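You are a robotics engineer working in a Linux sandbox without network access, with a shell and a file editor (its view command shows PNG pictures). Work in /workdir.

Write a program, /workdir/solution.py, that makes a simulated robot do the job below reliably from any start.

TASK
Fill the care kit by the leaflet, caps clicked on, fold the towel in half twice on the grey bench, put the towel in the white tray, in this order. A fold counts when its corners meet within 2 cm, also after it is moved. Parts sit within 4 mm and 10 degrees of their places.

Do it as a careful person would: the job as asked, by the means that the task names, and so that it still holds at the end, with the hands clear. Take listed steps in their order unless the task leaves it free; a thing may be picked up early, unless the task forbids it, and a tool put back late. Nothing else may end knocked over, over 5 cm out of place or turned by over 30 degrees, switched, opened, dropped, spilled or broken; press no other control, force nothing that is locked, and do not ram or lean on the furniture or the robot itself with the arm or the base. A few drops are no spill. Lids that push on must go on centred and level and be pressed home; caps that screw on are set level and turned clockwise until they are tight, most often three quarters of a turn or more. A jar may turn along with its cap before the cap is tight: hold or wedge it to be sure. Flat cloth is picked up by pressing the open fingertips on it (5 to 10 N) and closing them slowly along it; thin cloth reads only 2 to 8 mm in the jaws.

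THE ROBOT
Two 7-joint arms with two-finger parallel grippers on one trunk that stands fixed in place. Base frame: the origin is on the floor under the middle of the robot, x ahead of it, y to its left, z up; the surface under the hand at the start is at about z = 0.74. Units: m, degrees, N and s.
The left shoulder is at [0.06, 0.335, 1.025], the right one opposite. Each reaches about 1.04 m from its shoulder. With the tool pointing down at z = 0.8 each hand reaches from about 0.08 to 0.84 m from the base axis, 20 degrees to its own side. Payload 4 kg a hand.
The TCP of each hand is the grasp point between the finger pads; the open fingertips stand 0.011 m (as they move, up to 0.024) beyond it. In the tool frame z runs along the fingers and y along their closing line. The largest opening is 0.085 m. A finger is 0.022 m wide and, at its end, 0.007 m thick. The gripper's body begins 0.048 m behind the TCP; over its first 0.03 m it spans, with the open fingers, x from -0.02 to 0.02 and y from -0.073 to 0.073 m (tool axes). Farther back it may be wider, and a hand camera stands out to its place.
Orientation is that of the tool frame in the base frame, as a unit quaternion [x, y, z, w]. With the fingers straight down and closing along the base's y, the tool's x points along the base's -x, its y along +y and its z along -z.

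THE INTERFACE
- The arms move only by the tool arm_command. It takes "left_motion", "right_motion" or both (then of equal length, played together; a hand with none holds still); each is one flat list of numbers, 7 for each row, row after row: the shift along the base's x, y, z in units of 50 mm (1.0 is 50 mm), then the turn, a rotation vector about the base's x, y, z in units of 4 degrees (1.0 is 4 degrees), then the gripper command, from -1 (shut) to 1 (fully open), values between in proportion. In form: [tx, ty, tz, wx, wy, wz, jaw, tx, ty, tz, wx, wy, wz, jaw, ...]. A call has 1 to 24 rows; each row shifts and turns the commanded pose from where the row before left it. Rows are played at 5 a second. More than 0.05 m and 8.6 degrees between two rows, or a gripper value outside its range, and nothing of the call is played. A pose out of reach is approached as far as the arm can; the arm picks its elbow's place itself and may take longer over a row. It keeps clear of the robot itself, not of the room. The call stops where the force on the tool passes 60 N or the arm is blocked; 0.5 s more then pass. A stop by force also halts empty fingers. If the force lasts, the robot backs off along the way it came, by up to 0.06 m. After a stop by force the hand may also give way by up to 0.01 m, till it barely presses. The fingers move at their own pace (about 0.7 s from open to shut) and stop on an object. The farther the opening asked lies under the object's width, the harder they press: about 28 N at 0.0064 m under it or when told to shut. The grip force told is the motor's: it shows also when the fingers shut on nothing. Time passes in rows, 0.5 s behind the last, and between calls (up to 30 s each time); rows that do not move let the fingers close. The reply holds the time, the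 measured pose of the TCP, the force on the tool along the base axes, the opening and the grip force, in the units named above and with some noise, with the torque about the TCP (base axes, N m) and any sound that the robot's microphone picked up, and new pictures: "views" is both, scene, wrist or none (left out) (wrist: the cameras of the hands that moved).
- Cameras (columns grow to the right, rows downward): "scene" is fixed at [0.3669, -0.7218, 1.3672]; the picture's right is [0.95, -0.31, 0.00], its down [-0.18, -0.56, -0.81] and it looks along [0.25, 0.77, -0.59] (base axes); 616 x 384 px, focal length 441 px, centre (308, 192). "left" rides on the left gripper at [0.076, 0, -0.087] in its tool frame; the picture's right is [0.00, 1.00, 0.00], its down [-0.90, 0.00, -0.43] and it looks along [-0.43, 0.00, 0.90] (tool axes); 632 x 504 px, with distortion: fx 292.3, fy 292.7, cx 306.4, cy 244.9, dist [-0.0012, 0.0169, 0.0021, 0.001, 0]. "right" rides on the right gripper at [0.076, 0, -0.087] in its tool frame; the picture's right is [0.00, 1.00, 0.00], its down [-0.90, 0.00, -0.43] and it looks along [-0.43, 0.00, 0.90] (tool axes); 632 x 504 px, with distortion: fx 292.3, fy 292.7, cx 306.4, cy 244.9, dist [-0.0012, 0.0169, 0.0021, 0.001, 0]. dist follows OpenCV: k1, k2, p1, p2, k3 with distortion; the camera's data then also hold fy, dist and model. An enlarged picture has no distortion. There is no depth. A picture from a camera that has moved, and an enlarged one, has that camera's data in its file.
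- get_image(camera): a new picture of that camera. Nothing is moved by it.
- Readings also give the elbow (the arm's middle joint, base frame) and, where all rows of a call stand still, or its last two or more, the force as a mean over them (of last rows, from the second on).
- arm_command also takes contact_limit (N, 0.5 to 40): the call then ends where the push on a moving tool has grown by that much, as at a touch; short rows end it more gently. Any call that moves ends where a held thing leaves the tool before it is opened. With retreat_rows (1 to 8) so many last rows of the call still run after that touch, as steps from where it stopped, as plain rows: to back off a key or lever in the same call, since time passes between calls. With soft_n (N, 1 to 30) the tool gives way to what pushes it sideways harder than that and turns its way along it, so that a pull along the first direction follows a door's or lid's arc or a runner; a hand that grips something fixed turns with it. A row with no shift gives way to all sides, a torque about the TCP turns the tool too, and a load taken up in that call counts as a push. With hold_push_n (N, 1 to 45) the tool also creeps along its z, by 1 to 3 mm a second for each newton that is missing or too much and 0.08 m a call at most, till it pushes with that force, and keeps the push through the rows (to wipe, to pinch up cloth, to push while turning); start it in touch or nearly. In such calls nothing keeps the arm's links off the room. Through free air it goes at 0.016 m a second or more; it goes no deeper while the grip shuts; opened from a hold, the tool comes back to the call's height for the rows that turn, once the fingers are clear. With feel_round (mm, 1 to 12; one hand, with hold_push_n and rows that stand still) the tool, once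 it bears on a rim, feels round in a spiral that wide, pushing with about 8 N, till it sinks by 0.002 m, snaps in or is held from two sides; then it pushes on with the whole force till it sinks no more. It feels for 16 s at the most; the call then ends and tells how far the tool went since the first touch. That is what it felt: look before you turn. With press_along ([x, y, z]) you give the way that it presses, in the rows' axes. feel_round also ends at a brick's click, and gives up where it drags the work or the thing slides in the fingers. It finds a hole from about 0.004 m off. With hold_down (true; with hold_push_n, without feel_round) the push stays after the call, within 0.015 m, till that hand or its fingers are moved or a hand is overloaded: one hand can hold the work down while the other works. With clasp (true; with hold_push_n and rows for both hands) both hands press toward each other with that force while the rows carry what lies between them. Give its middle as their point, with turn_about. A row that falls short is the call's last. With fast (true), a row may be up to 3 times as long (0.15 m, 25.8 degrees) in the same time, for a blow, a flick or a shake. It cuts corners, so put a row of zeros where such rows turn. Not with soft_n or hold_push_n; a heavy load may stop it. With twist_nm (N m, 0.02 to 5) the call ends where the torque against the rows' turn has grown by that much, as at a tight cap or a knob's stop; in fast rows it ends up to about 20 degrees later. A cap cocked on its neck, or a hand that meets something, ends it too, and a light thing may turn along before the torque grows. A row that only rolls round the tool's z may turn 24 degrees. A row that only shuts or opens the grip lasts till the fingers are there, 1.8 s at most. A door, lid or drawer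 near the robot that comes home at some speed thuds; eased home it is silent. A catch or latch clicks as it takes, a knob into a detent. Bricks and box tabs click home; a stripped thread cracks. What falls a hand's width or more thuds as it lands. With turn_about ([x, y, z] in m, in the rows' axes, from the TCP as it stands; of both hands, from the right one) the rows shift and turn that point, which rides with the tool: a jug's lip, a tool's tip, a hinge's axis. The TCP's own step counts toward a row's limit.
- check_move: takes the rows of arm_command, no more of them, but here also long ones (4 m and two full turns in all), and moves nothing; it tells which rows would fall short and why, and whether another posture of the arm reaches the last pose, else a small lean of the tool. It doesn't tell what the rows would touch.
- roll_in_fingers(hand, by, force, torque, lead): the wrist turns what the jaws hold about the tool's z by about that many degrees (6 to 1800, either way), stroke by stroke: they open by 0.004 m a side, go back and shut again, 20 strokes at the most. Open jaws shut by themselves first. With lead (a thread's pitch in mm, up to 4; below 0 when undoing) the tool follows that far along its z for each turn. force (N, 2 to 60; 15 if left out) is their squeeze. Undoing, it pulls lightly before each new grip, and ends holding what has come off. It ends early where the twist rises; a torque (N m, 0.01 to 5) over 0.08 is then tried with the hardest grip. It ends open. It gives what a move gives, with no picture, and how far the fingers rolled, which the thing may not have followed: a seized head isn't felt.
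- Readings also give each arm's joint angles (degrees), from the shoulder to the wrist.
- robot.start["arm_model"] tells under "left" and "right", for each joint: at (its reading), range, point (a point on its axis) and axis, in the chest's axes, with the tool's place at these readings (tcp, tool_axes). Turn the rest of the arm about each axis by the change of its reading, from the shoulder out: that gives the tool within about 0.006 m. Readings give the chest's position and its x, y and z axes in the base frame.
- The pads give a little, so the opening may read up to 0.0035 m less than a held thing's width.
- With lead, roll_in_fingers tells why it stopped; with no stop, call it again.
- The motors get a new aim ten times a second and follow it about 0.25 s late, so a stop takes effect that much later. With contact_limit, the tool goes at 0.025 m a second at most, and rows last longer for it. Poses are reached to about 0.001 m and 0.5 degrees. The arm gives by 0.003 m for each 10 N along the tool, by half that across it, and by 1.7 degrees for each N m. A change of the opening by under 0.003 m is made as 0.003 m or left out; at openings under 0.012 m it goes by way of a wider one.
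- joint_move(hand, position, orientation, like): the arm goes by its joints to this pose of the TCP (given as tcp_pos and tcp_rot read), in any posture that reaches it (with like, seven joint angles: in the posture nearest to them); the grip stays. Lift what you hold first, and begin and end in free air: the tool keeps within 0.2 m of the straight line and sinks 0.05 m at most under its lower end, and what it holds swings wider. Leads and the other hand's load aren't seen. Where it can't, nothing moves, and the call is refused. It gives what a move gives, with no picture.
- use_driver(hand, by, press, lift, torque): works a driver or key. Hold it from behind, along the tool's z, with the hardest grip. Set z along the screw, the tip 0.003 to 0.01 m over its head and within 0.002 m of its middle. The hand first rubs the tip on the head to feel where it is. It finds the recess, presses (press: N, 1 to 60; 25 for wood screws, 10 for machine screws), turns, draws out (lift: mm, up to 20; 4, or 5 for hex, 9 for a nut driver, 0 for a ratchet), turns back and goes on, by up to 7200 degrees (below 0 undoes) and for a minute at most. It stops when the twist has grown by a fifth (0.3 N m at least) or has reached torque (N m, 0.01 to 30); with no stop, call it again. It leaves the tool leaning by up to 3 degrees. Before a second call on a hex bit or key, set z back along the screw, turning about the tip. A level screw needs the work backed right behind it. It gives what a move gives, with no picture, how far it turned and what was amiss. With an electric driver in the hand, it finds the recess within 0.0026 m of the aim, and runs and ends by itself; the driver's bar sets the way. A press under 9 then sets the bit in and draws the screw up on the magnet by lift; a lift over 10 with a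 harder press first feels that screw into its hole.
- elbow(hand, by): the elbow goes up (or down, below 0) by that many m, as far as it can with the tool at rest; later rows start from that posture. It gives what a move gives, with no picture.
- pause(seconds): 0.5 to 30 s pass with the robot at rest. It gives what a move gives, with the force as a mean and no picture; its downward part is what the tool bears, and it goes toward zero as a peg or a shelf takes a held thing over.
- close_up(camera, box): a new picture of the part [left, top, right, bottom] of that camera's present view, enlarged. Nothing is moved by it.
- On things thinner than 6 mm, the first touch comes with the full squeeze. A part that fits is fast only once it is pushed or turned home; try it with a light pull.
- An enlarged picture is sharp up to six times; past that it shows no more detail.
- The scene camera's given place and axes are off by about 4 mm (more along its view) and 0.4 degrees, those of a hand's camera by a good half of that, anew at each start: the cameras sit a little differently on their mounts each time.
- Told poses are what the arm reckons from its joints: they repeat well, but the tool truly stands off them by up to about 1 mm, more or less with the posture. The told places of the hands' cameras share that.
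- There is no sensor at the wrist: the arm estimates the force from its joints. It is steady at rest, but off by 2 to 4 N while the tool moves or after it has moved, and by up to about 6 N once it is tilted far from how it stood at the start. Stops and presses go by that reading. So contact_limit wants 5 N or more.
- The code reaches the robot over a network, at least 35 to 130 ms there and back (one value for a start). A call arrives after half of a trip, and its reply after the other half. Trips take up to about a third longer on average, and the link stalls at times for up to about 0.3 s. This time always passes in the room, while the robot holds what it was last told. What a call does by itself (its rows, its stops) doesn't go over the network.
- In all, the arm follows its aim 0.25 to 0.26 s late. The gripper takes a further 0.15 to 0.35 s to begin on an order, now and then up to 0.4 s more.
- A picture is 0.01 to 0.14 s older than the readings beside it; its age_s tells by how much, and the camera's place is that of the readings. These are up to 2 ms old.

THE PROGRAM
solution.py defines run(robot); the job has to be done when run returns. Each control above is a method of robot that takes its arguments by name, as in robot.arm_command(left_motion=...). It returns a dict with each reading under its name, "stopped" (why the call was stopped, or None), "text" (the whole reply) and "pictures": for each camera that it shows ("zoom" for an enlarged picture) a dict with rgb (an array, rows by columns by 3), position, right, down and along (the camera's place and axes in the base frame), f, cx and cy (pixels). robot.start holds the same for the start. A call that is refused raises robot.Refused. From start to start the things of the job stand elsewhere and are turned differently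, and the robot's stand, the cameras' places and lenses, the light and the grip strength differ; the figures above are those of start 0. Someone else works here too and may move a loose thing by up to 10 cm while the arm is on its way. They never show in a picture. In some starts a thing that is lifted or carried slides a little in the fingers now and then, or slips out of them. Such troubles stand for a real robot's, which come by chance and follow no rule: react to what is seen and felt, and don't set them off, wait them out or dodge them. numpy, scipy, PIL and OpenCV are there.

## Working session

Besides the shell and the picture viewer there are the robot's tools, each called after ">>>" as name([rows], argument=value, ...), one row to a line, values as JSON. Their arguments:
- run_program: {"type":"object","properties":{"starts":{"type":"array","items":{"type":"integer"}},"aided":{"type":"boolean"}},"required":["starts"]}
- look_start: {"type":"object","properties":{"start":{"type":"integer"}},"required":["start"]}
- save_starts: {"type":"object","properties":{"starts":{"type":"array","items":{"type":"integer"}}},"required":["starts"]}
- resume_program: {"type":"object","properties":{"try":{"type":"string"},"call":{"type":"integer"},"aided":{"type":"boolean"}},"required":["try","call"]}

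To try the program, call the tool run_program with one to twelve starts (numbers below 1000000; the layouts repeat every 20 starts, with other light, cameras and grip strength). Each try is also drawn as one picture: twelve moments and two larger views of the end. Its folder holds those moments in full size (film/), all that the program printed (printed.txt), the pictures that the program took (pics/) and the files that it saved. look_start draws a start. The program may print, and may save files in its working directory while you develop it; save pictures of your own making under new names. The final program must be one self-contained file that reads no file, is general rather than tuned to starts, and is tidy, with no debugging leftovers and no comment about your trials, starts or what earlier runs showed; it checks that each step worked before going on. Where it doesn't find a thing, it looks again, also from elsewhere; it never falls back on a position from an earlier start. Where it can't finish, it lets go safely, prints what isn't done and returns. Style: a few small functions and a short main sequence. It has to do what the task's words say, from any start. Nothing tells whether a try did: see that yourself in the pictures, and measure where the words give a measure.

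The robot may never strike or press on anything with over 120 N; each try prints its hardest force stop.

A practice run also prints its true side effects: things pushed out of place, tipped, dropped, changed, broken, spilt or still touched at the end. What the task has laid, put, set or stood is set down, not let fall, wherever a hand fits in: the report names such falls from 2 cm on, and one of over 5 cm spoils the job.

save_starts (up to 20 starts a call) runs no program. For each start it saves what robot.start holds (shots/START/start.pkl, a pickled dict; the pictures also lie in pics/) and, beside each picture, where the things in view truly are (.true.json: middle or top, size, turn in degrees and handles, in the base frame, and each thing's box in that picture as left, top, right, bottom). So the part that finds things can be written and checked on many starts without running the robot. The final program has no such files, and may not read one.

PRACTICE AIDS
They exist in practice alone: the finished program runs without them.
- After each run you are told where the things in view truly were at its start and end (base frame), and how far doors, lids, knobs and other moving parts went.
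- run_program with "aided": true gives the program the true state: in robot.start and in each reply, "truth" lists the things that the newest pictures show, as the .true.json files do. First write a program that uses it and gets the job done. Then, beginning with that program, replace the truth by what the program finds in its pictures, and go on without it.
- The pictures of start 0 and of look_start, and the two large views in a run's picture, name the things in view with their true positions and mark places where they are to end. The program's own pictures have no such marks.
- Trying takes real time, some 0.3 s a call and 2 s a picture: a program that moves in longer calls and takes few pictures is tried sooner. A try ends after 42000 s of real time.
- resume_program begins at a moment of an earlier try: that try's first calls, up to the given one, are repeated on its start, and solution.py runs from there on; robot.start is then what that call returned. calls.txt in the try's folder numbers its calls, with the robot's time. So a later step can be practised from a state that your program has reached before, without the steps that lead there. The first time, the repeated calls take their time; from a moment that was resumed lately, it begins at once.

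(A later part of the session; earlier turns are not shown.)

```bash
cd /workdir && cat src/b_kit.py
```

```text
# ---------------------------------------------------------------- the kit

FLOOR_Z = BENCH_Z + 0.004
RIM_Z = BENCH_Z + 0.022
TRAY_HALF = np.array([0.100, 0.155])
FOAM_EDGE = 0.0422
INSIDE = TRAY_HALF - 0.0025
HOLE_Z = FLOOR_Z + 0.002
POCKET = np.array([0.0, (FOAM_EDGE - INSIDE[1]) / 2])
CLEAR_Z = FLOOR_Z + 0.108
HOVER_Z = CLEAR_Z + 0.025
JAW_PLAY = 0.014
QUARTER_TURN = (28.0, -62.0)
HUES = {"red": 2, "orange": 28, "yellow": 50, "green": 124, "blue": -141, "purple": -87}


class Part:
    """A round part. Its shape is a list of rings (height, radius, colour up to the next ring), in mm.
    It goes into the foam hole at hole, in the tray's frame, or onto the part named by onto.
    Standing, it is gripped down to the height grip; fallen, by the point of its axis that is middle from its foot."""

    def __init__(self, name, shape, grip, hole=None, onto=None, seat=0.0):
        self.name, self.onto = name, onto
        self.rings = np.array([ring[:2] for ring in shape]) / 1000
        self.colours = [ring[2] for ring in shape]
        self.mark = next(colour for colour in self.colours if colour in HUES)
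        self.height = self.rings[-1, 0]
        self.grip, self.seat = grip / 1000, seat / 1000
        self.width, self.middle = 2 * self.radius(self.grip), max(0.4 * self.height, 0.0135)
        self.hole = None if hole is None else np.array(hole) / 1000

    def radius(self, above):
        """The largest radius from a height upward."""
        z, r = self.rings.T
        return max(np.interp(above, z, r), r[z >= above].max(initial=0.0)) if above < self.height else 0.0

    def middle_height(self, axis):
        """How high its middle is with its top down, to the side or up."""
        return np.interp(axis[2], [-1, 0, 1], [self.height - self.middle, self.width / 2, self.middle])


def cap_shape(radius, height, colour):
    return [(0, radius, colour), (height - 1.3, radius, colour), (height, radius - 1.3, colour)]


PARTS = [
    Part("mist bottle", [(0, 15, "white"), (20, 15, "blue"), (46, 15, "white"), (50, 15, "white"), (55, 9.3, "white"),
                         (63, 9, "white"), (64, 6, "white"), (74, 5.6, "white")], 27, hole=(-64, 124.2)),
    Part("blower", [(0, 17.5, "black"), (20, 17.5, "black"), (30, 20.7, "black"), (40, 21, "black"), (50, 18.5, "black"),
                    (58, 12.5, "black"), (63, 6, "red"), (92, 2, "red")], 30, hole=(0, 123.7)),
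    Part("dropper", [(0, 11.5, "white"), (20, 11.5, "green"), (38, 11.5, "white"), (40, 11.5, "white"), (44, 6.5, "white"),
                     (50, 6.3, "white"), (53, 3.2, "white"), (60, 1.7, "white")], 22, hole=(64, 123.8)),
    Part("swab tube", [(0, 13, "yellow"), (24, 13, "yellow"), (52, 13, "white"), (62, 13, "white")], 32, hole=(64, 70.3)),
    Part("brush", [(0, 10, "purple"), (34, 10, "purple"), (36, 7.7, "white"), (42.5, 7.5, "white"), (43, 5.7, "black"),
                   (51, 6.4, "black"), (58, 4.2, "black")], 21, hole=(0, 68.3)),
    Part("grease pot", [(0, 16, "white"), (16, 16, "orange"), (25, 16, "white"), (27, 16, "white"), (28, 13.5, "white"),
                        (34, 13.3, "white")], 19, hole=(-64, 70.4)),
    Part("purple cap", cap_shape(10, 26, "purple"), 8, onto="brush", seat=36),
    Part("orange lid", cap_shape(16.5, 11, "orange"), 2.5, onto="grease pot", seat=28),
    Part("green cap", cap_shape(9, 20, "green"), 5, onto="dropper", seat=44),
    Part("blue cap", cap_shape(12, 24, "blue"), 7, onto="mist bottle", seat=54),
]
PART = {part.name: part for part in PARTS}


def foam_template(yaw, cell):
    """The foam with its holes and a margin round it, as a plan."""
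    middle = (FOAM_EDGE + INSIDE[1]) / 2
    xy = to_frame(np.array([0.0, 0.0, yaw]), Plan((0, 0), 0.13, cell, 0.0).points)
    beyond = (np.abs(xy) - [INSIDE[0], INSIDE[1] - middle]).max(axis=-1)
    image = np.where(beyond < 0, 1.0, -1.0) * (beyond < 0.018)
    for part in PARTS:
        if part.hole is not None:
            image[np.linalg.norm(xy - part.hole + [0.0, middle], axis=-1) < part.rings[0, 1]] = 0.0
    return image.astype(np.float32), middle


def tray_edges(tray, camera):
    """The steps from dark to light at the rim and the foam."""
    xs, ys = np.linspace(-0.085, 0.085, 30), np.linspace(-0.14, 0.14, 50)
    foam_z = FLOOR_Z if to_frame(tray, camera)[1] < FOAM_EDGE else RIM_Z
    return ([(side * INSIDE[0], y, RIM_Z, side, 0) for side in (-1, 1) for y in ys]
            + [(x, side * INSIDE[1], RIM_Z, 0, side) for side in (-1, 1) for x in xs]
            + [(x, FOAM_EDGE, foam_z, 0, -1) for x in xs])


def find_tray(picture):
    """The tray's (x, y, yaw) from its foam and rim, or None."""
    plan = Plan((0.55, -0.2), 0.7, 0.004, RIM_Z)
    rgb = balanced(picture, blur=1.5)
    foam = (np.abs(np.log(rgb[..., 2] / rgb[..., 0]) - 0.17) < 0.13) & (np.abs(rgb[..., 1] - 0.48) < 0.27)
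    foam = plan.draw(picture, foam.astype(np.float32) - 0.4) * in_view(picture, project(picture, plan.points))
    guesses = []
    for yaw in range(0, 180, 4):
        template, middle = foam_template(yaw, plan.cell)
        fit = cv2.matchTemplate(foam, template / np.abs(template).sum(), cv2.TM_CCORR)
        index = np.array(np.unravel_index(fit.argmax(), fit.shape)) + len(template) // 2
        guesses += [(fit.max(), (*plan.place(index) - middle * heading(y + 90), y)) for y in (yaw, yaw + 180)]
    fits = [fit_edges(tray_edges, [picture], np.array(tray), np.zeros(6), 0.012) for _, tray in sorted(guesses)[-4:]]
    tray, _, share = max(fits, key=lambda fit: fit[2])
    return tray if share > 0.6 else None


def colour_maps(picture):
    """For each colour's name, how much each pixel looks like it, from 0 to 1."""
    rgb = np.log(balanced(picture, blur=0.6))
    warm, lime = rgb[..., 0] - rgb[..., 1:].mean(axis=-1), 0.866 * (rgb[..., 1] - rgb[..., 2])
    hue = np.degrees(np.arctan2(lime, warm))
    vivid = np.clip((np.hypot(warm, lime) - 0.15) / 0.1, 0, 1)
    dark = np.clip((-0.75 - rgb.max(axis=-1)) / 0.3, 0, 1)
    maps = {name: vivid * np.exp(-(wrap(hue - own) / 18) ** 4) for name, own in HUES.items()}
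    return dict(maps, black=dark, white=(1 - vivid) * (1 - dark))


def likeness(part, picture, feet):
    """For each foot place, how well the part's colours fit there (up to 1), and whether it is in view."""
    if "maps" not in picture:
        picture["maps"] = colour_maps(picture)
    maps = picture["maps"]
    sight = picture["position"] - feet - part.height / 2 * UP
    sight /= np.linalg.norm(sight, axis=1, keepdims=True)
    facing = np.arctan2(sight[:, 1], sight[:, 0])[:, None]

    def seen(colour, z, r, angles):
        turn = facing + np.radians(angles)
        points = feet[:, None] + np.stack([r * np.cos(turn), r * np.sin(turn), np.full(turn.shape, z)], axis=-1)
        return sample(maps[colour], project(picture, points)).mean(axis=1)

    sums = {colour: np.zeros((2, len(feet))) for colour in part.colours}
    rings = np.vstack([part.rings, [part.height, 0.0]])
    for colour, low, high in zip(part.colours, rings, rings[1:]):
        area = np.maximum((high - low)[0] * np.linalg.norm(sight[:, :2], axis=1) - (high - low)[1] * sight[:, 2], 0.0)
        for share in (0.25, 0.75):
            sums[colour] += [area * seen(colour, *(low + share * (high - low)), [-50, -20, 20, 50]), area]
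    score = np.prod([(0.1 + 0.9 * total / (area + 1e-5)) ** (0.5 if colour == "white" else 1)
                     for colour, (total, area) in sums.items()], axis=0)
    z = part.rings[part.colours.index(part.mark), 0]
    around = seen(part.mark, z, part.radius(z) + 0.005, [-90, -45, 0, 45, 90]) * 0.7
    around += seen(part.mark, part.height, part.radius(z) + 0.005, [-135, 135, 180]) * 0.3
    return score * (1 - around), in_view(picture, project(picture, feet + part.height / 2 * UP))


def edge_field(image, soft):
    """Edges as vectors of doubled direction, so that their polarity does not count."""
    image = cv2.GaussianBlur(image.astype(np.float32), (0, 0), 1.5)
    gy, gx = np.gradient(image, axis=(0, 1))
    field = np.stack([(gx * gx - gy * gy).sum(axis=-1), (2 * gx * gy).sum(axis=-1)], axis=-1)
    size = np.sqrt(np.linalg.norm(field, axis=-1, keepdims=True))
    return field / (size * (size + soft) + 1e-9)


def fit_part(part, picture, foot, axes=((1, 0, 0), (0, 1, 0)), reach=0.006):
    """The foot's place, shifted along two axes till the part's outline lies on the picture's edges,
    and how strong those edges are (up to 1). Of a part that stands in its hole, the foam hides the lower end."""
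    turn = np.radians(np.arange(0, 360, 7.5))
    hidden = RIM_Z - HOLE_Z if np.isclose(foot[2], HOLE_Z) else 0.0
    rings = np.array([at_height(r * np.stack([np.cos(turn), np.sin(turn)], axis=1), max(z, hidden)) for z, r in part.rings])
    middle = part.height * 0.6 * UP
    pixel = np.linalg.norm(foot + middle - picture["position"]) / picture["f"] / 3
    for margin in (int(reach / pixel), 5):
        circles = project(picture, foot + rings)
        corner = np.floor(circles.min(axis=(0, 1))) - 4
        size = np.minimum(3 * (np.ceil(circles.max(axis=(0, 1))) + 4 - corner), 900).astype(int)
        drawing = np.zeros((size[1], size[0], 8), np.float32)
        for k, colour in enumerate(part.colours):
            hull = cv2.convexHull(np.round(((circles[k:k + 2].reshape(-1, 2) - corner) * 3 - 0.5) * 16).astype(np.int32))
            drawing[cv2.fillConvexPoly(np.zeros(size[::-1], np.uint8), hull, 1, shift=4) > 0] = np.eye(8)[part.colours.index(colour)]
        template = edge_field(drawing, 1.0)
        grid = (np.moveaxis(np.indices(size + 2 * margin), 0, -1).transpose(1, 0, 2) - margin + 0.5) / 3 + corner
        fit = cv2.matchTemplate(edge_field(sample(np.sqrt(picture["rgb"].astype(np.float32)), grid), 0.25), template, cv2.TM_CCORR)
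        peak = np.array(np.unravel_index(fit.argmax(), fit.shape))
        near = np.linalg.norm(np.moveaxis(np.indices(fit.shape), 0, -1) - peak, axis=-1) < 4
        shift = (np.array(ndimage.center_of_mass(near * np.maximum(fit - 0.85 * fit.max(), 1e-9)))[::-1] - margin) / 3
        slopes = (project(picture, foot + middle + 0.001 * np.array(axes)) - project(picture, foot + middle)) / 0.001
        foot = foot + np.linalg.solve(slopes.T, shift) @ np.array(axes)
    return foot, fit.max() / np.linalg.norm(template, axis=-1).sum()


def free_ground(part, tray, posts):
    """Places for the part's foot on the bench, the tray's floor and its foam, clear of the posts."""
    feet = Plan(tray[:2], 0.29, 0.003, BENCH_Z).points.reshape(-1, 3)
    within = to_frame(tray, feet)
    feet[:, 2] = np.select([(np.abs(within) > TRAY_HALF).any(axis=1), within[:, 1] < FOAM_EDGE], [BENCH_Z, FLOOR_Z], RIM_Z)
    for xy in np.unique(posts[:, :2], axis=0):
        feet = feet[np.linalg.norm(feet[:, :2] - xy, axis=1) > part.width / 2 + 0.008]
    return feet


def scores_at(part, pictures, feet):
    """The part's likeness at each foot place in the two pictures that show it best, and which pictures show each place."""
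    scores, seen = np.transpose([np.hstack([likeness(part, picture, some) for some in np.array_split(feet, len(feet) // 15000 + 1)])
                                 for picture in pictures], (1, 0, 2))
    return np.sort(scores * seen, axis=0)[-2:].mean(axis=0), seen.T > 0


def find_standing(part, pictures, feet):
    """How surely the part stands at one of the foot places, and its foot. Colours and outline both count."""
    score, seen = scores_at(part, pictures, feet)
    found = [(0.0, feet[0])]
    for _ in range(3):
        k = score.argmax()
        fits = [fit_part(part, picture, feet[k]) for picture in itertools.compress(pictures, seen[k])]
        found += [(score[k] * edges ** 2, foot) for foot, edges in fits]
        score[np.linalg.norm(feet - feet[k], axis=1) < 0.015] = 0.0
    return max(found, key=lambda f: f[0])


def find_lying(part, pictures, ground):
    """How surely the part lies on the ground somewhere, its foot and the way to its top.
    For each way, the pictures are turned so that it would stand in them."""
    places = ground[::2] + part.radius(0.0) * UP
    marked = sum(sample(picture["maps"][part.mark], project(picture, places[:, None]))[:, 0] for picture in pictures)
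    places = places[marked >= min(1.0, marked.max())]
    band = np.mean([part.rings[k:k + 2, 0] for k, colour in enumerate(part.colours) if colour == part.mark and k + 1 < len(part.rings)])
    guesses, found = [], [(0.0, None, None)]
    for angle in range(0, 360 if part.hole is not None else 180, 5):
        turn = Rotation.from_euler("yz", [90, angle], degrees=True)
        turned = [dict(p, **{key: turn.inv().apply(p[key]) for key in ("position", "right", "down", "along")}) for p in pictures]
        feet = turn.inv().apply(places) - band * UP
        score, seen = scores_at(part, turned, feet)
        guesses.append((score.max(), turn, feet[score.argmax()], list(itertools.compress(turned, seen[score.argmax()]))))
    for score, turn, guess, turned in sorted(guesses, key=lambda g: -g[0])[:20]:
        fits = [fit_part(part, picture, guess, axes=np.eye(3)[1:]) for picture in turned]
        found += [(score * edges ** 2, turn.apply(foot), turn.apply(UP)) for foot, edges in fits]
    return max(found, key=lambda f: f[0])


def shows_hollow(part, pictures, foot):
    """Whether the upper face of a cap is lit as unevenly as its inside is."""
    face = foot + [at_height(share * part.rings[-1, 1] * heading(np.arange(0, 360, 30)).T, part.height) for share in (0.2, 0.5, 0.8)]
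    spreads = [np.log(sample(balanced(picture).sum(axis=2), project(picture, face))).std()
               for picture in pictures if in_view(picture, project(picture, face)).all()]
    print("  hollow", part.name, [round(float(s), 3) for s in spreads])
    return min(spreads, default=0.0) > 0.035


def see_part(part, picture, foot, **options):
    """The foot's exact place if the part stands about there, else None."""
    foot, edges = fit_part(part, picture, foot, **options)
    like = likeness(part, picture, foot[None])[0]
    print("  see", part.name, round(float(edges), 2), round(float(like[0]), 2))
    return foot if edges > 0.25 and like[0] > 0.15 else None


def grip_pose(part, foot, yaw, tilt):
    """The pose that grips a standing part, with the hand tilted toward its camera by tilt degrees."""
    p = pose(foot, yaw, tilt * heading(yaw), part.width + JAW_PLAY)
    low_corner = 0.011 * abs(np.sin(np.radians(tilt)))
    return changed(p, (part.grip + low_corner) * UP - finger_length(part.width) * rotation(p).apply(UP))


def turning_pose(part, middle, level, yaw, tilt):
    """The pose that grips a part a little past its middle, with the fingers clear of the level below."""
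    p = pose(middle, yaw, tilt * heading(yaw), part.width + 0.008)
    p[:3] += (0.005 - finger_length(part.width)) * rotation(p).apply(UP)
    return changed(p, max(level + 0.002 + 0.011 * abs(np.sin(np.radians(tilt))) - fingertip(p)[2], 0.0) * UP)


def hand_boxes(opening):
    """The hand as boxes without an upper end: how far above the fingertips each begins, its middle along x, its half sizes."""
< truncated lines 263-443 >
...ted(range(-21, 22, 3), key=abs):
                grip = grip_pose(part, source, yaw, tilt)
                length = stretch(self.hand, grip, way)
                strain = max(ARM_FOLDED + 0.006 - length.min(), length.max() + 0.004 - ARM_REACH, 0.0)
                if strain == 0.0:
                    break
            gap = min(gap[posts[:, 2] > foot[2] + part.grip + rise - 0.003].min(initial=0.012)
                      for foot in (source, target) for rise, gap in hand_gaps(foot, grip, grip[6], posts))
            choices.append((gap - 10 * strain - 3e-4 * abs(tilt) - 1e-5 * abs(yaw - self.arms.pose[self.hand][3]), yaw, tilt))
        print("  grip", np.round(max(choices), 4).tolist())
        return max(choices)[1:]

    def holds(self, part):
        return abs(self.arms.width(self.hand) - part.width) < 0.004

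    def holding(self, foot):
        """The pose that has the held part's foot at a place."""
        return np.r_[foot - rotation(self.grip).apply(self.offset), self.grip[3:]]

    def pick(self, part, foot, turn):
        """Go down to a part that was seen from above, look at it again between the fingers, and grip it. Returns its place."""
        if foot is None:
            return None
        grip = grip_pose(part, foot, *turn)
        self.go(changed(grip, 0.05 * UP), step=0.03)
        picture = self.look(grip, step=0.01, contact_limit=10)
        foot = None if self.arms.reply["stopped"] else see_part(part, picture, foot, reach=0.004)
        if foot is None:
            return None
        self.grip = changed(grip, opening=part.width - 0.007)
        self.go(self.grip)
        self.offset = rotation(grip).inv().apply(foot - self.arms.position(self.hand)) * [1, 0, 1]
        return foot if self.holds(part) else None

    def carry(self, part, source, target):
        """Take the held part from over one place to over another. Returns the picture from there."""
        route = low_route(part, self.hand, self.holding(source), source, target, self.posts(part.name))
        print("  route", [round(float(p[2] - FLOOR_Z), 3) for p in route[1:3]])
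        return self.look(*map(self.holding, route), step=0.02)

    def aim(self, part, picture):
        """Where the held part's foot has to go, by the picture from just over its place; None if
        the part is askew in the fingers or the place is not there."""
        turn = rotation(self.arms.pose[self.hand])
        held = self.arms.position(self.hand) + turn.apply(self.offset)
        seen = see_part(part, picture, held, axes=(turn.apply([0, 1, 0]), UP), reach=0.01)
        if seen is None or not self.follow_tray(picture):
            return None
        target = self.place_of(part)
        if part.onto:
            base = see_part(PART[part.onto], picture, self.feet()[part.onto], reach=0.003)
            target = target if base is None else base + part.seat * UP
        print("  aim", (turn.inv().apply([seen - held, target - self.place_of(part)]) * 1000).round(1).tolist())
        self.note(part, target - seen)
        return target - (seen - held) * [1, 1, seen[2] < held[2] - 0.003]

    def note(self, part, shift):
        pass

    def lower(self, goal, force, step=0.004):
        """Go down to a touch. Returns how far above the goal that was."""
        self.go(changed(goal, -0.006 * UP), step=step, contact_limit=force)
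        return self.arms.position(self.hand)[2] - goal[2]

    def put(self, part, target):
        """Lower the held part into its hole, or onto its neck till it clicks."""
        arms, goal, snaps = self.arms, self.holding(target), self.arms.snaps
        self.go(changed(goal, z=arms.pose[self.hand][2]))
        above = self.lower(goal, 7)
        print("  above", round(above, 4))
        if above > 0.006 and arms.snaps == snaps:
            self.go(arms.pose[self.hand], rest=2, hold_push_n=8, feel_round=4, press_along=[0.0, 0.0, -1.0])
            arms.sync(self.hand)
            print("  felt")
        if part.onto and arms.snaps == snaps:
            self.lower(changed(arms.pose[self.hand], z=goal[2] - 0.008), 15, 0.002)
        if arms.snaps > snaps:
            self.clicked.add(part.name)

    def release(self, part):
        """Let go and go up. Returns the picture from there."""
        self.go(changed(self.arms.pose[self.hand], opening=part.width + JAW_PLAY))
        here = self.arms.pose[self.hand]
        return self.look(changed(here, 0.04 * UP), changed(here, z=HOVER_Z), step=0.03)

    def press(self, part):
        """Press a cap with the shut fingertips till it clicks. Returns the picture from over it."""
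        arms, snaps = self.arms, self.arms.snaps
        top = within_reach(self.hand, pose(self.place_of(part) + (part.height + finger_length(0.0)) * UP, arms.pose[self.hand][3], opening=0.0))
        top[:2] -= finger_length(0.0) * rotation(top).apply(UP)[:2]
        self.go(changed(top, z=HOVER_Z), rest=1)
        self.go(changed(top, 0.015 * UP), step=0.02)
        for force in (30, 40):
            self.lower(changed(top, -0.025 * UP), force, 0.003)
            if arms.snaps > snaps:
                self.clicked.add(part.name)
                break
        self.rise(HOVER_Z)
        return self.look(changed(top, z=HOVER_Z, opening=OPEN))

    def seated(self, part, picture, pressed=False):
        """Whether the picture shows the part in its place. A cap that is there but has not clicked is pressed."""
        self.follow_tray(picture)
        foot = see_part(part, picture, self.place_of(part))
        if foot is None or np.linalg.norm(foot - self.place_of(part)) > 0.004:
            return False
        if part.onto and part.name not in self.clicked:
            return not pressed and self.seated(part, self.press(part), True)
        self.placed[part.name] = np.r_[to_frame(self.tray, foot), foot[2]]
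        self.loose.pop(part.name, None)
        return True

    def fit(self, part):
        """One try at bringing a part to its place, checked by eye."""
        source = self.loose[part.name]
        turn = self.choose_grip(part, source, self.place_of(part))
        self.rise(HOVER_Z)
        picture = self.look(changed(grip_pose(part, source, *turn), z=HOVER_Z), step=0.05)
        if np.linalg.norm(source - self.place_of(part)) < 0.004 and self.seated(part, picture):
            return True
        source = self.pick(part, see_part(part, picture, source), turn)
        if source is None:
            self.release(part)
            return False
        picture = self.carry(part, source, self.place_of(part))
        target = self.aim(part, picture) if self.holds(part) else None
        if target is None:
            if self.holds(part):
                self.carry(part, self.place_of(part), source)
                self.lower(self.holding(source), 7)
            self.release(part)
            return False
        del self.loose[part.name]
        self.put(part, target)
        return self.seated(part, self.release(part))

    def choose_lane(self, part, tilt):
        """The place in the tray's empty part and the yaw with most room to lay a part down and tilt the hand over it, or None.
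        The hand keeps out of the space beyond the tray, where the leaflet stands."""
        posts, lanes, low = self.obstacles(part.name), [], min(part.width / 2, part.height - part.middle)
        far = self.tray[0] + np.abs(heading(self.tray[2])) @ TRAY_HALF + 0.03
        for xy in from_frame(self.tray, POCKET + Plan((0, 0), 0.06, 0.02, 0.0).points[..., :2].reshape(-1, 2)):
            for yaw in easy_yaw(self.hand, xy) + np.arange(-110, 111, 10):
                poses = [turning_pose(part, at_height(xy, FLOOR_Z + low), FLOOR_Z, yaw, share * tilt) for share in (1.0, 0.5, 0.0)]
                wrist = poses[0][:3] - WRIST_TO_TCP * rotation(poses[0]).apply(UP)
                if wrist[0] < far and all(at_ease(self.hand, changed(poses[0], up * UP)) for up in (0.0, 0.11)):
                    room = min(0.012, far - xy[0] + 0.12 * heading(yaw)[0], *[hand_room(p, posts) for p in poses],
                               lying_room(part, xy, -np.sign(tilt) * heading(yaw), posts))
                    lanes.append((room - 2e-5 * abs(yaw - easy_yaw(self.hand, xy)), xy, yaw))
        room, xy, yaw = max(lanes, key=lambda lane: lane[0], default=(-1.0, None, None))
        print("  lane", round(room, 4), xy, yaw)
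        return (xy, yaw) if room > -0.003 else None

    def fallen_grip(self, part, middle, axis, posts):
        """The room that the upright hand has to grip a fallen part, and its pose for that."""
        easy, level = easy_yaw(self.hand, middle), middle[2] - part.middle_height(axis)
        yaws = [easy + turn for turn in sorted(range(-96, 97, 2), key=abs)]
        grips = [turning_pose(part, middle + at_height(off * heading(yaw), 0.0), level, yaw, 0.0)
                 for off in (0.0, 0.004, -0.004) for yaw in yaws if abs(heading(yaw + 90) @ axis[:2]) < 0.02]
        return max([(min(hand_room(grip, posts), 0.004), grip) for grip in grips], key=lambda g: g[0])

    def drag_aside(self, part, middle, axis):
        """With the shut fingertips on a lying part, slide or roll it to where the hand has more room."""
        posts, drags = self.obstacles(part.name), []
        top = pose(middle + (part.width / 2 + finger_length(0.0)) * UP, easy_yaw(self.hand, middle), opening=0.0)
        tight = min(lying_room(part, middle, axis, posts), 0.0) - 0.002
        for way, gear in ((axis, 1), (-axis, 1), (np.cross(axis, UP), 2), (np.cross(UP, axis), 2)):
            for far in itertools.takewhile(lambda d: lying_room(part, middle + d * way, axis, posts) > tight, np.arange(0.008, 0.05 / gear, 0.008)):
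                starts = [changed(top + turn * np.eye(7)[3], (1 - gear) * far / 2 * way) for turn in range(-90, 91, 15)]
                clear, start = max([(min(hand_room(changed(p, share * gear * far * way), posts) for share in (0, 0.5, 1)), p) for p in starts], key=lambda c: c[0])
                room = self.fallen_grip(part, middle + far * way, axis, posts)[0]
                drags += [(room - 0.01 * far, start, gear * far * way)] * bool(clear > 0.0)
        room, start, drag = max(drags, key=lambda d: d[0], default=(0.0, None, None))
        print("  drag", round(room, 4), drag)
        if drags:
            self.go(changed(start, z=HOVER_Z), changed(start, 0.015 * UP), step=0.03)
            self.lower(start, 5)
            self.go(changed(self.arms.pose[self.hand], drag), step=0.006, hold_push_n=7)
            self.arms.sync(self.hand)

    def shift(self, part, grip, middle, axis, lane, tilt):
        """Grip a part by its middle and let go of it in a lane, with the hand at another tilt.
        Returns its middle and the way to its top, or None if it was not held."""
        arms, (xy, yaw) = self.arms, lane
        self.go(grip, step=0.01, contact_limit=10)
        if not arms.reply["stopped"]:
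            self.go(changed(grip, opening=part.width - 0.007))
        goal = pose(at_height(xy, FLOOR_Z), yaw, tilt * heading(yaw), part.width - 0.007)
        turn = rotation(goal) * rotation(grip).inv()
        end = goal[:3] + part.middle_height(turn.apply(axis)) * UP
        goal[:3] = end - turn.apply(middle - grip[:3])
        if self.holds(part):
            self.rise(HOVER_Z)
            self.go(changed(goal, z=HOVER_Z), changed(goal, 0.012 * UP), step=0.03)
            self.lower(goal, 6)
        held = self.holds(part)
        print("  shift", held, round(arms.width(self.hand) - part.width, 4), (self.arms.position(self.hand) - goal[:3]).round(4))
        self.go(changed(arms.pose[self.hand], opening=grip[6]))
        return (end, turn.apply(axis)) if held else None

    def quarter_turn(self, part, middle, axis):
        """Bring a fallen part to a free lane, grip it there with the hand tilted, and turn its top up by a right angle.
        Returns what shift does. A part that has no room for the fingers is only dragged aside."""
        room, grip = self.fallen_grip(part, middle, axis, self.obstacles(part.name))
        if room <= 0.0 and axis[2] > -0.5:
            return self.drag_aside(part, middle, axis)
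        tilts = QUARTER_TURN[::1 if axis[:2] @ heading(grip[3]) < 0.5 else -1]
        lanes = [self.choose_lane(part, tilt) for tilt in tilts]
        if None in lanes:
            return None
        self.go(changed(grip, z=HOVER_Z), changed(grip, 0.03 * UP), step=0.04)
        lying = self.shift(part, grip, middle, axis, lanes[0], 0.0)
        if lying:
            grip = turning_pose(part, lying[0], FLOOR_Z, lanes[0][1], tilts[0])
            self.go(changed(self.arms.pose[self.hand], 0.008 * UP), changed(grip, 0.008 * UP), step=0.02)
            lying = self.shift(part, grip, *lying, lanes[1], tilts[1])
        here = self.arms.pose[self.hand]
        self.go(changed(here, -0.025 * rotation(here).apply(UP)), step=0.02)
        return lying

    def stand_up(self, part):
        """One try at standing a fallen part on its foot."""
        foot, axis = self.fallen[part.name]
        lying = foot + part.middle * axis, axis
        while lying and lying[1][2] < 0.5:
            self.rise(HOVER_Z)
            lying = self.quarter_turn(part, *lying)

    def put_down(self):
        """Set down what the hand may hold, and go up."""
        here = self.arms.pose[self.hand]
        if self.arms.width(self.hand) > here[6] + 0.002:
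            self.lower(changed(here, z=BENCH_Z + 0.025), 7)
            self.go(changed(self.arms.pose[self.hand], opening=self.arms.width(self.hand) + JAW_PLAY))
        self.rise(HOVER_Z)

    def hindrance(self, part):
        """How many tries a part should wait: it is not seen, it lies hemmed in, or its place is taken."""
        if part.name in self.fallen:
            foot, axis = self.fallen[part.name]
            return 1.5 if self.fallen_grip(part, foot + part.middle * axis, axis, self.obstacles(part.name))[0] <= 0.0 else -0.5
        others = self.posts(part.name, part.onto)
        taken = (np.linalg.norm(others[:, :2] - self.place_of(part)[:2], axis=1) < others[:, 3] + part.width / 2).any()
        return np.inf if taken else 1.5 * (part.name not in self.loose)

    def fill(self):
        """Place the parts in turn. One that is hindered, or did not go in, waits for the others."""
        tries = collections.Counter()
        self.survey()
        while missing := [part for part in PARTS if part.name not in self.placed and part.onto in (None, *self.placed)]:
            part = min(missing, key=lambda p: tries[p.name] + self.hindrance(p))
            tries[part.name] += 1
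            print(part.name)
            if tries[part.name] > 7:
                raise Failed(f"the {part.name} is not in its place")
            if part.name in self.fallen:
                self.stand_up(part)
            if part.name not in self.loose or not self.fit(part):
                self.survey()
```

View /workdir/runs/086_start517/film.png

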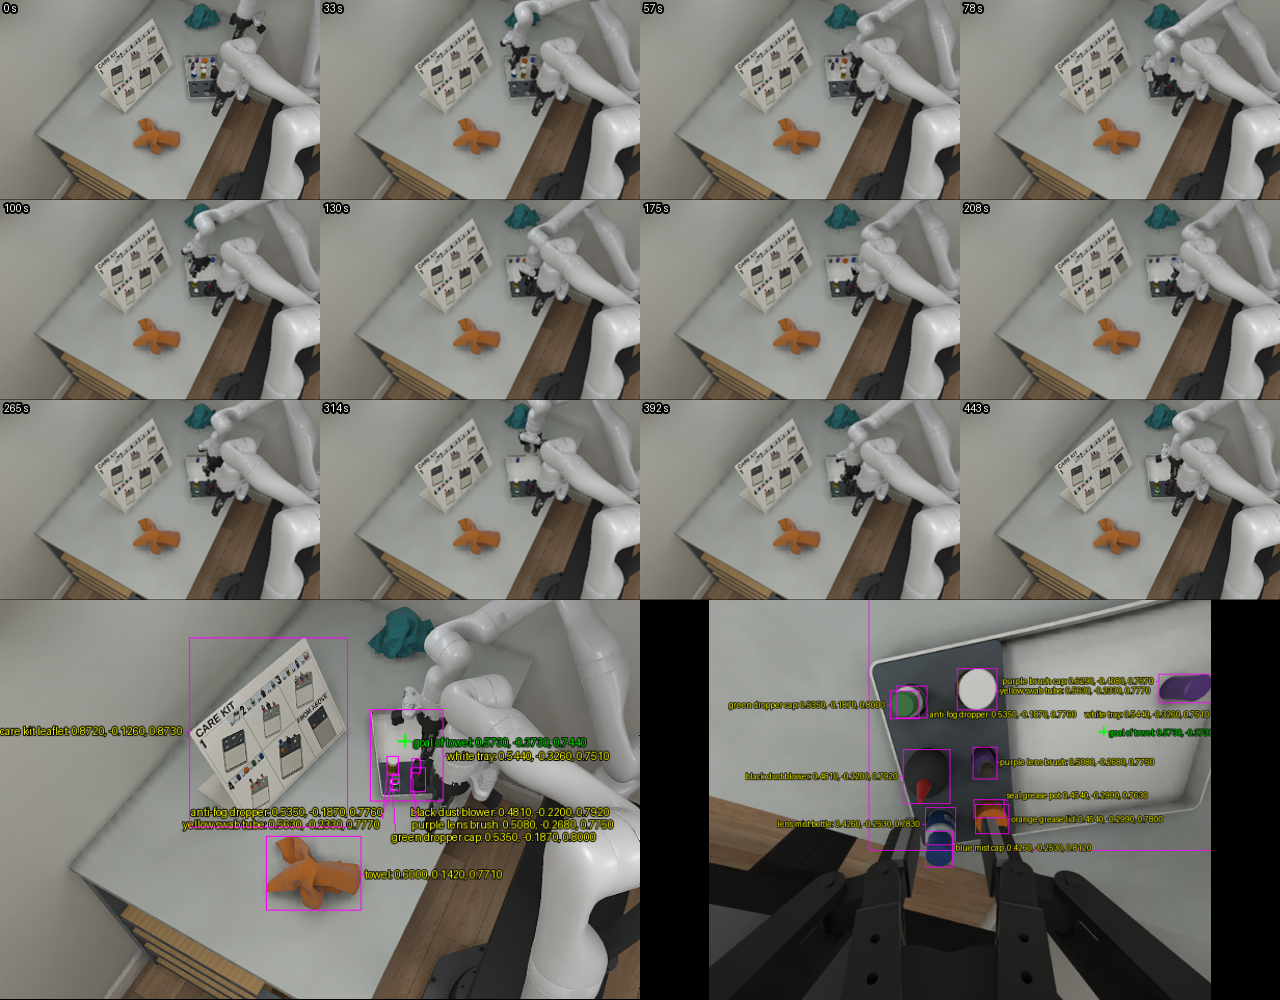

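```bash
cd /workdir && sed -n 258,446p src/b_kit.py
```

```text
    return changed(p, max(level + 0.002 + 0.011 * abs(np.sin(np.radians(tilt))) - fingertip(p)[2], 0.0) * UP)


def hand_boxes(opening):
    """The hand as boxes without an upper end: how far above the fingertips each begins, its middle along x, its half sizes."""
    half = opening / 2
    return ((0.0, 0.0, 0.011, half + 0.008), (0.022, 0.0, 0.014, half + 0.018), (0.036, 0.0, 0.02, half + 0.031),
            (0.06, 0.0, 0.02, 0.068), (0.095, 0.0, 0.04, 0.068), (0.078, 0.06, 0.05, 0.068))


def hand_gaps(xy, grip, opening, posts):
    """For each box of a nearly upright hand turned as in grip: how far above the fingertips it begins, and its level
    distance to each post (x, y, top, radius) when the fingertips stand at xy."""
    axes = np.array([-heading(grip[3]), heading(grip[3] + 90)])
    slope = np.sin(np.radians(-grip[4:6] @ axes[0]))
    d = (posts[:, :2] - xy[..., None, :2]) @ axes.T
    for rise, out, *size in hand_boxes(opening):
        beyond = np.abs(d - [out + (rise + 0.01) * slope, 0.0]) - size
        yield rise - out * slope - (size[0] - 0.011) * abs(slope), np.linalg.norm(np.maximum(beyond, 0.0), axis=-1) - posts[:, 3]


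def hand_room(p, posts):
    """The distance from the hand, in any pose, to the nearest rim of the posts' tops; below zero where they meet."""
    wide = posts[posts[:, 3] > 0]
    rims = wide[:, None, :3] + wide[:, None, 3:] * at_height(heading(np.arange(0, 360, 36)).T, 0.0)
    d = (np.vstack([posts[:, :3], *rims]) + 0.003 * UP - fingertip(p)) @ rotation(p).as_matrix()
    beyond = np.array([np.c_[np.abs(d[:, :2] - [out, 0.0]) - size, d[:, 2] + rise] for rise, out, *size in hand_boxes(p[6])])
    return np.min(np.linalg.norm(np.maximum(beyond, 0.0), axis=-1) + np.minimum(beyond.max(axis=-1), 0.0))


def lying_room(part, middle, axis, posts):
    """The level distance from a lying part to the nearest post."""
    return min(np.min(np.linalg.norm(posts[:, :2] - middle[:2] - (z - part.middle) * axis[:2], axis=1) - posts[:, 3]) - part.radius(z)
               for z in np.arange(0.005, part.height, 0.012))


def low_route(part, hand, grip, source, target, posts):
    """Places for a held part's foot that lead from over source, where the hand's pose is grip,
    to over target as low as the posts allow."""
    plan = Plan((source + target) / 2, np.linalg.norm(source - target) / 2 + 0.03, 0.005, source[2])
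    reach = np.linalg.norm(plan.points[..., None, :2] - posts[:, :2], axis=-1) - posts[:, 3] - part.radius(0.0)
    needed = np.max([np.where(gap < 0.009, posts[:, 2] - rise - part.grip, RIM_Z).max(axis=-1, initial=RIM_Z)
                     for rise, gap in [(-part.grip, reach), *hand_gaps(plan.points, grip, part.width, posts)]], axis=0) + 0.01
    length = stretch(hand, grip, at_height(plan.points, needed) - source)
    awkward = (length < ARM_FOLDED) | (length > ARM_REACH)
    corners = plan.points[::2, ::2].reshape(-1, 3)[:, :2]
    heights, costs = [], 0.0
    for end in (source, target):
        cells = tuple(np.moveaxis(np.round(plan.index(np.linspace(end[:2], corners, 50))).astype(int), -1, 0))
        heights.append(needed[cells].max(axis=0))
        costs += (np.linalg.norm(corners - end[:2], axis=1) + 0.02) * (heights[-1] - FLOOR_Z) + awkward[cells].sum(axis=0)
    k = np.argmin(costs)
    return [at_height(xy, z[k]) for xy, z in zip((source, corners[k], corners[k], target), np.repeat(heights, 2, axis=0))]


class Kit:
    """Fills the kit with the right hand. A part is loose (its foot), fallen (its foot and the way to its top)
    or placed (its foot in the tray's frame)."""

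    def __init__(self, arms):
        self.arms, self.hand = arms, "right"
        self.tray = None
        self.loose, self.fallen, self.placed = {}, {}, {}
        self.clicked = set()
        self.grip, self.offset = None, np.zeros(3)
        self.skews = itertools.cycle([0, 20, -20])

    def go(self, *poses, **options):
        return self.arms.go(self.hand, *[within_reach(self.hand, p) for p in poses], **options)

    def look(self, *poses, **options):
        """Move, and return the hand's picture from there."""
        self.go(*poses, rest=1, views="wrist", **options)
        return self.arms.seen(self.hand)

    def rise(self, z):
        here = self.arms.pose[self.hand]
        if here[2] < z - 0.01:
            self.go(changed(here, z=min(here[2] + 0.04, z)), changed(here, z=z), step=0.03)

    def views_round(self, tray, distance):
        """Pictures of a place from three sides, then of both ends of the tray from low down."""
        hand, opening = self.hand, self.arms.pose[self.hand][6]
        yaws = easy_yaw(hand, tray) + np.array([-95, 0, 95]) + next(self.skews)
        if self.arms.pose[hand][3] > yaws[1]:
            yaws = yaws[::-1]
        poses = [view_pose(at_height(from_frame(tray, [0.0, y]), RIM_Z), distance, yaw, lean, 16, opening)
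                 for yaw, y, lean in zip(yaws, (0.0, -0.04, 0.0), (-10, -4, -10))]
        poses += [pose(at_height(from_frame(tray, [0.0, y]), HOVER_Z + distance - 0.3), yaw, opening=opening)
                  for yaw, y in ((yaws[2], -0.1), (yaws[2], 0.1), (yaws[1], 0.1))]
        self.rise(CLEAR_Z + 0.1)
        for p in poses:
            self.look(p, step=0.05)
            yield self.arms.reply["pictures"][hand]

    def survey_tray(self):
        """Find the tray, and measure it and the camera's mounting in pictures from all round it."""
        pictures = list(self.arms.reply.get("pictures", {}).values())[::-1]
        searches = [np.array([x, y, 0.0]) for x, y in ((0.5, -0.3), (0.45, 0.0), (0.45, -0.55))]
        for _ in range(6):
            found = next((tray for tray in map(find_tray, pictures) if tray is not None), None)
            guess = self.tray if found is None else found
            if guess is None and not searches:
                break
            pictures = list(self.views_round(searches.pop(0), 0.42) if guess is None else self.views_round(guess, 0.32))
            self.tray = None
            if guess is not None:
                tray, mount, share = fit_edges(tray_edges, pictures, guess, self.arms.mount[self.hand], 0.012)
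                print("survey", tray.round(4).tolist(), (mount * 1000).round(1), round(share, 2))
                if share > 0.7:
                    self.tray, self.arms.mount[self.hand] = tray, mount
                    return [remounted(picture, mount) for picture in pictures]
        raise Failed("the tray was not found")

    def survey(self):
        """Find the tray and every part that is not yet in its place. One that has moved in the tray may have fallen."""
        before = {name: to_frame(self.tray, foot) for name, foot in self.loose.items()}
        first, pictures = self.tray is None, self.survey_tray()
        self.loose, self.fallen = {}, {}
        for part in sorted(PARTS, key=lambda p: (p.name != "orange lid", p.onto is not None)):
            if part.name in self.placed:
                continue
            feet = ground = free_ground(part, self.tray, self.posts())
            if part.onto in (None, *self.placed):
                place = self.place_of(part)
                feet = np.vstack([feet[np.linalg.norm(feet[:, :2] - place[:2], axis=1) > 0.004], place])
            worth, foot = find_standing(part, pictures, feet)
            moved = not first and np.linalg.norm(before.get(part.name, 9.0) - to_frame(self.tray, foot)) > 0.003
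            rival, *lying = find_lying(part, pictures, ground) if moved or worth < 0.03 else (0.0,)
            print("  found", part.name, round(float(worth), 3), round(float(rival), 3))
            if rival > max(worth, 0.03):
                self.fallen[part.name] = lying
            elif worth > 0.03 and moved and part.onto and shows_hollow(part, pictures, foot):
                self.fallen[part.name] = foot + part.height * UP, -UP
            elif worth > 0.03:
                self.loose[part.name] = foot
        self.note(None, pictures)

    def feet(self):
        return dict(self.loose, **{name: at_height(from_frame(self.tray, p), p[2]) for name, p in self.placed.items()})

    def place_of(self, part):
        if part.onto:
            return self.feet()[part.onto] + part.seat * UP
        return at_height(from_frame(self.tray, part.hole), HOLE_Z)

    def follow_tray(self, picture):
        """Measure the tray anew. False if it is no longer where it was."""
        tray, _, share = fit_edges(tray_edges, [picture], self.tray, np.zeros(6), 0.005)
        print("  tray", ((tray - self.tray) * [1000, 1000, 1]).round(1), round(share, 2))
        if share > 0.5:
            self.tray = tray
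        return share > 0.5

    def locate_tray(self):
        """Where the tray stands now. The hand comes back to where it waits."""
        waiting = self.arms.pose[self.hand]
        view = view_pose(at_height(self.tray, RIM_Z), 0.36, easy_yaw(self.hand, self.tray), -4, 16)
        if not self.follow_tray(self.look(view, step=0.05)):
            self.survey_tray()
            self.rise(waiting[2])
        self.go(waiting, step=0.05)
        return self.tray

    def posts(self, *without):
        """The parts as upright posts: x, y, top and radius."""
        posts = []
        for name, (foot, axis) in dict(self.fallen, **{name: (foot, UP) for name, foot in self.feet().items()}).items():
            for z in np.arange(PART[name].height, 0.0, -0.005) if name not in without else ():
                radius = PART[name].radius(z - 0.005)
                posts.append((*foot + z * axis + radius * np.linalg.norm(axis[:2]) * UP, radius))
        return np.reshape(posts, (-1, 4))

    def obstacles(self, *without):
        """The parts, the tray's walls and the foam's edge as posts."""
        wall = [(x, y) for x in np.linspace(-1, 1, 41) for y in (-1, 1, FOAM_EDGE / INSIDE[1])]
        wall += [(x, y) for x in (-1, 1) for y in np.linspace(-1, 1, 61)]
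        return np.vstack([self.posts(*without), [(*xy, RIM_Z - 0.003, 0.0) for xy in from_frame(self.tray, wall * INSIDE)]])

    def choose_grip(self, part, source, target):
        """The yaw and tilt that reach both places and keep the hand clearest of the walls and the other parts."""
        posts, way = self.obstacles(part.name, part.onto), np.linspace(0.0, target - source, 6)
        way = np.vstack([way, way + 0.08 * UP])
        choices = []
        for yaw in easy_yaw(self.hand, source) + np.arange(-120, 121, 4.0):
            for tilt in sorted(range(-21, 22, 3), key=abs):
                grip = grip_pose(part, source, yaw, tilt)
                length = stretch(self.hand, grip, way)
                strain = max(ARM_FOLDED + 0.006 - length.min(), length.max() + 0.004 - ARM_REACH, 0.0)
```

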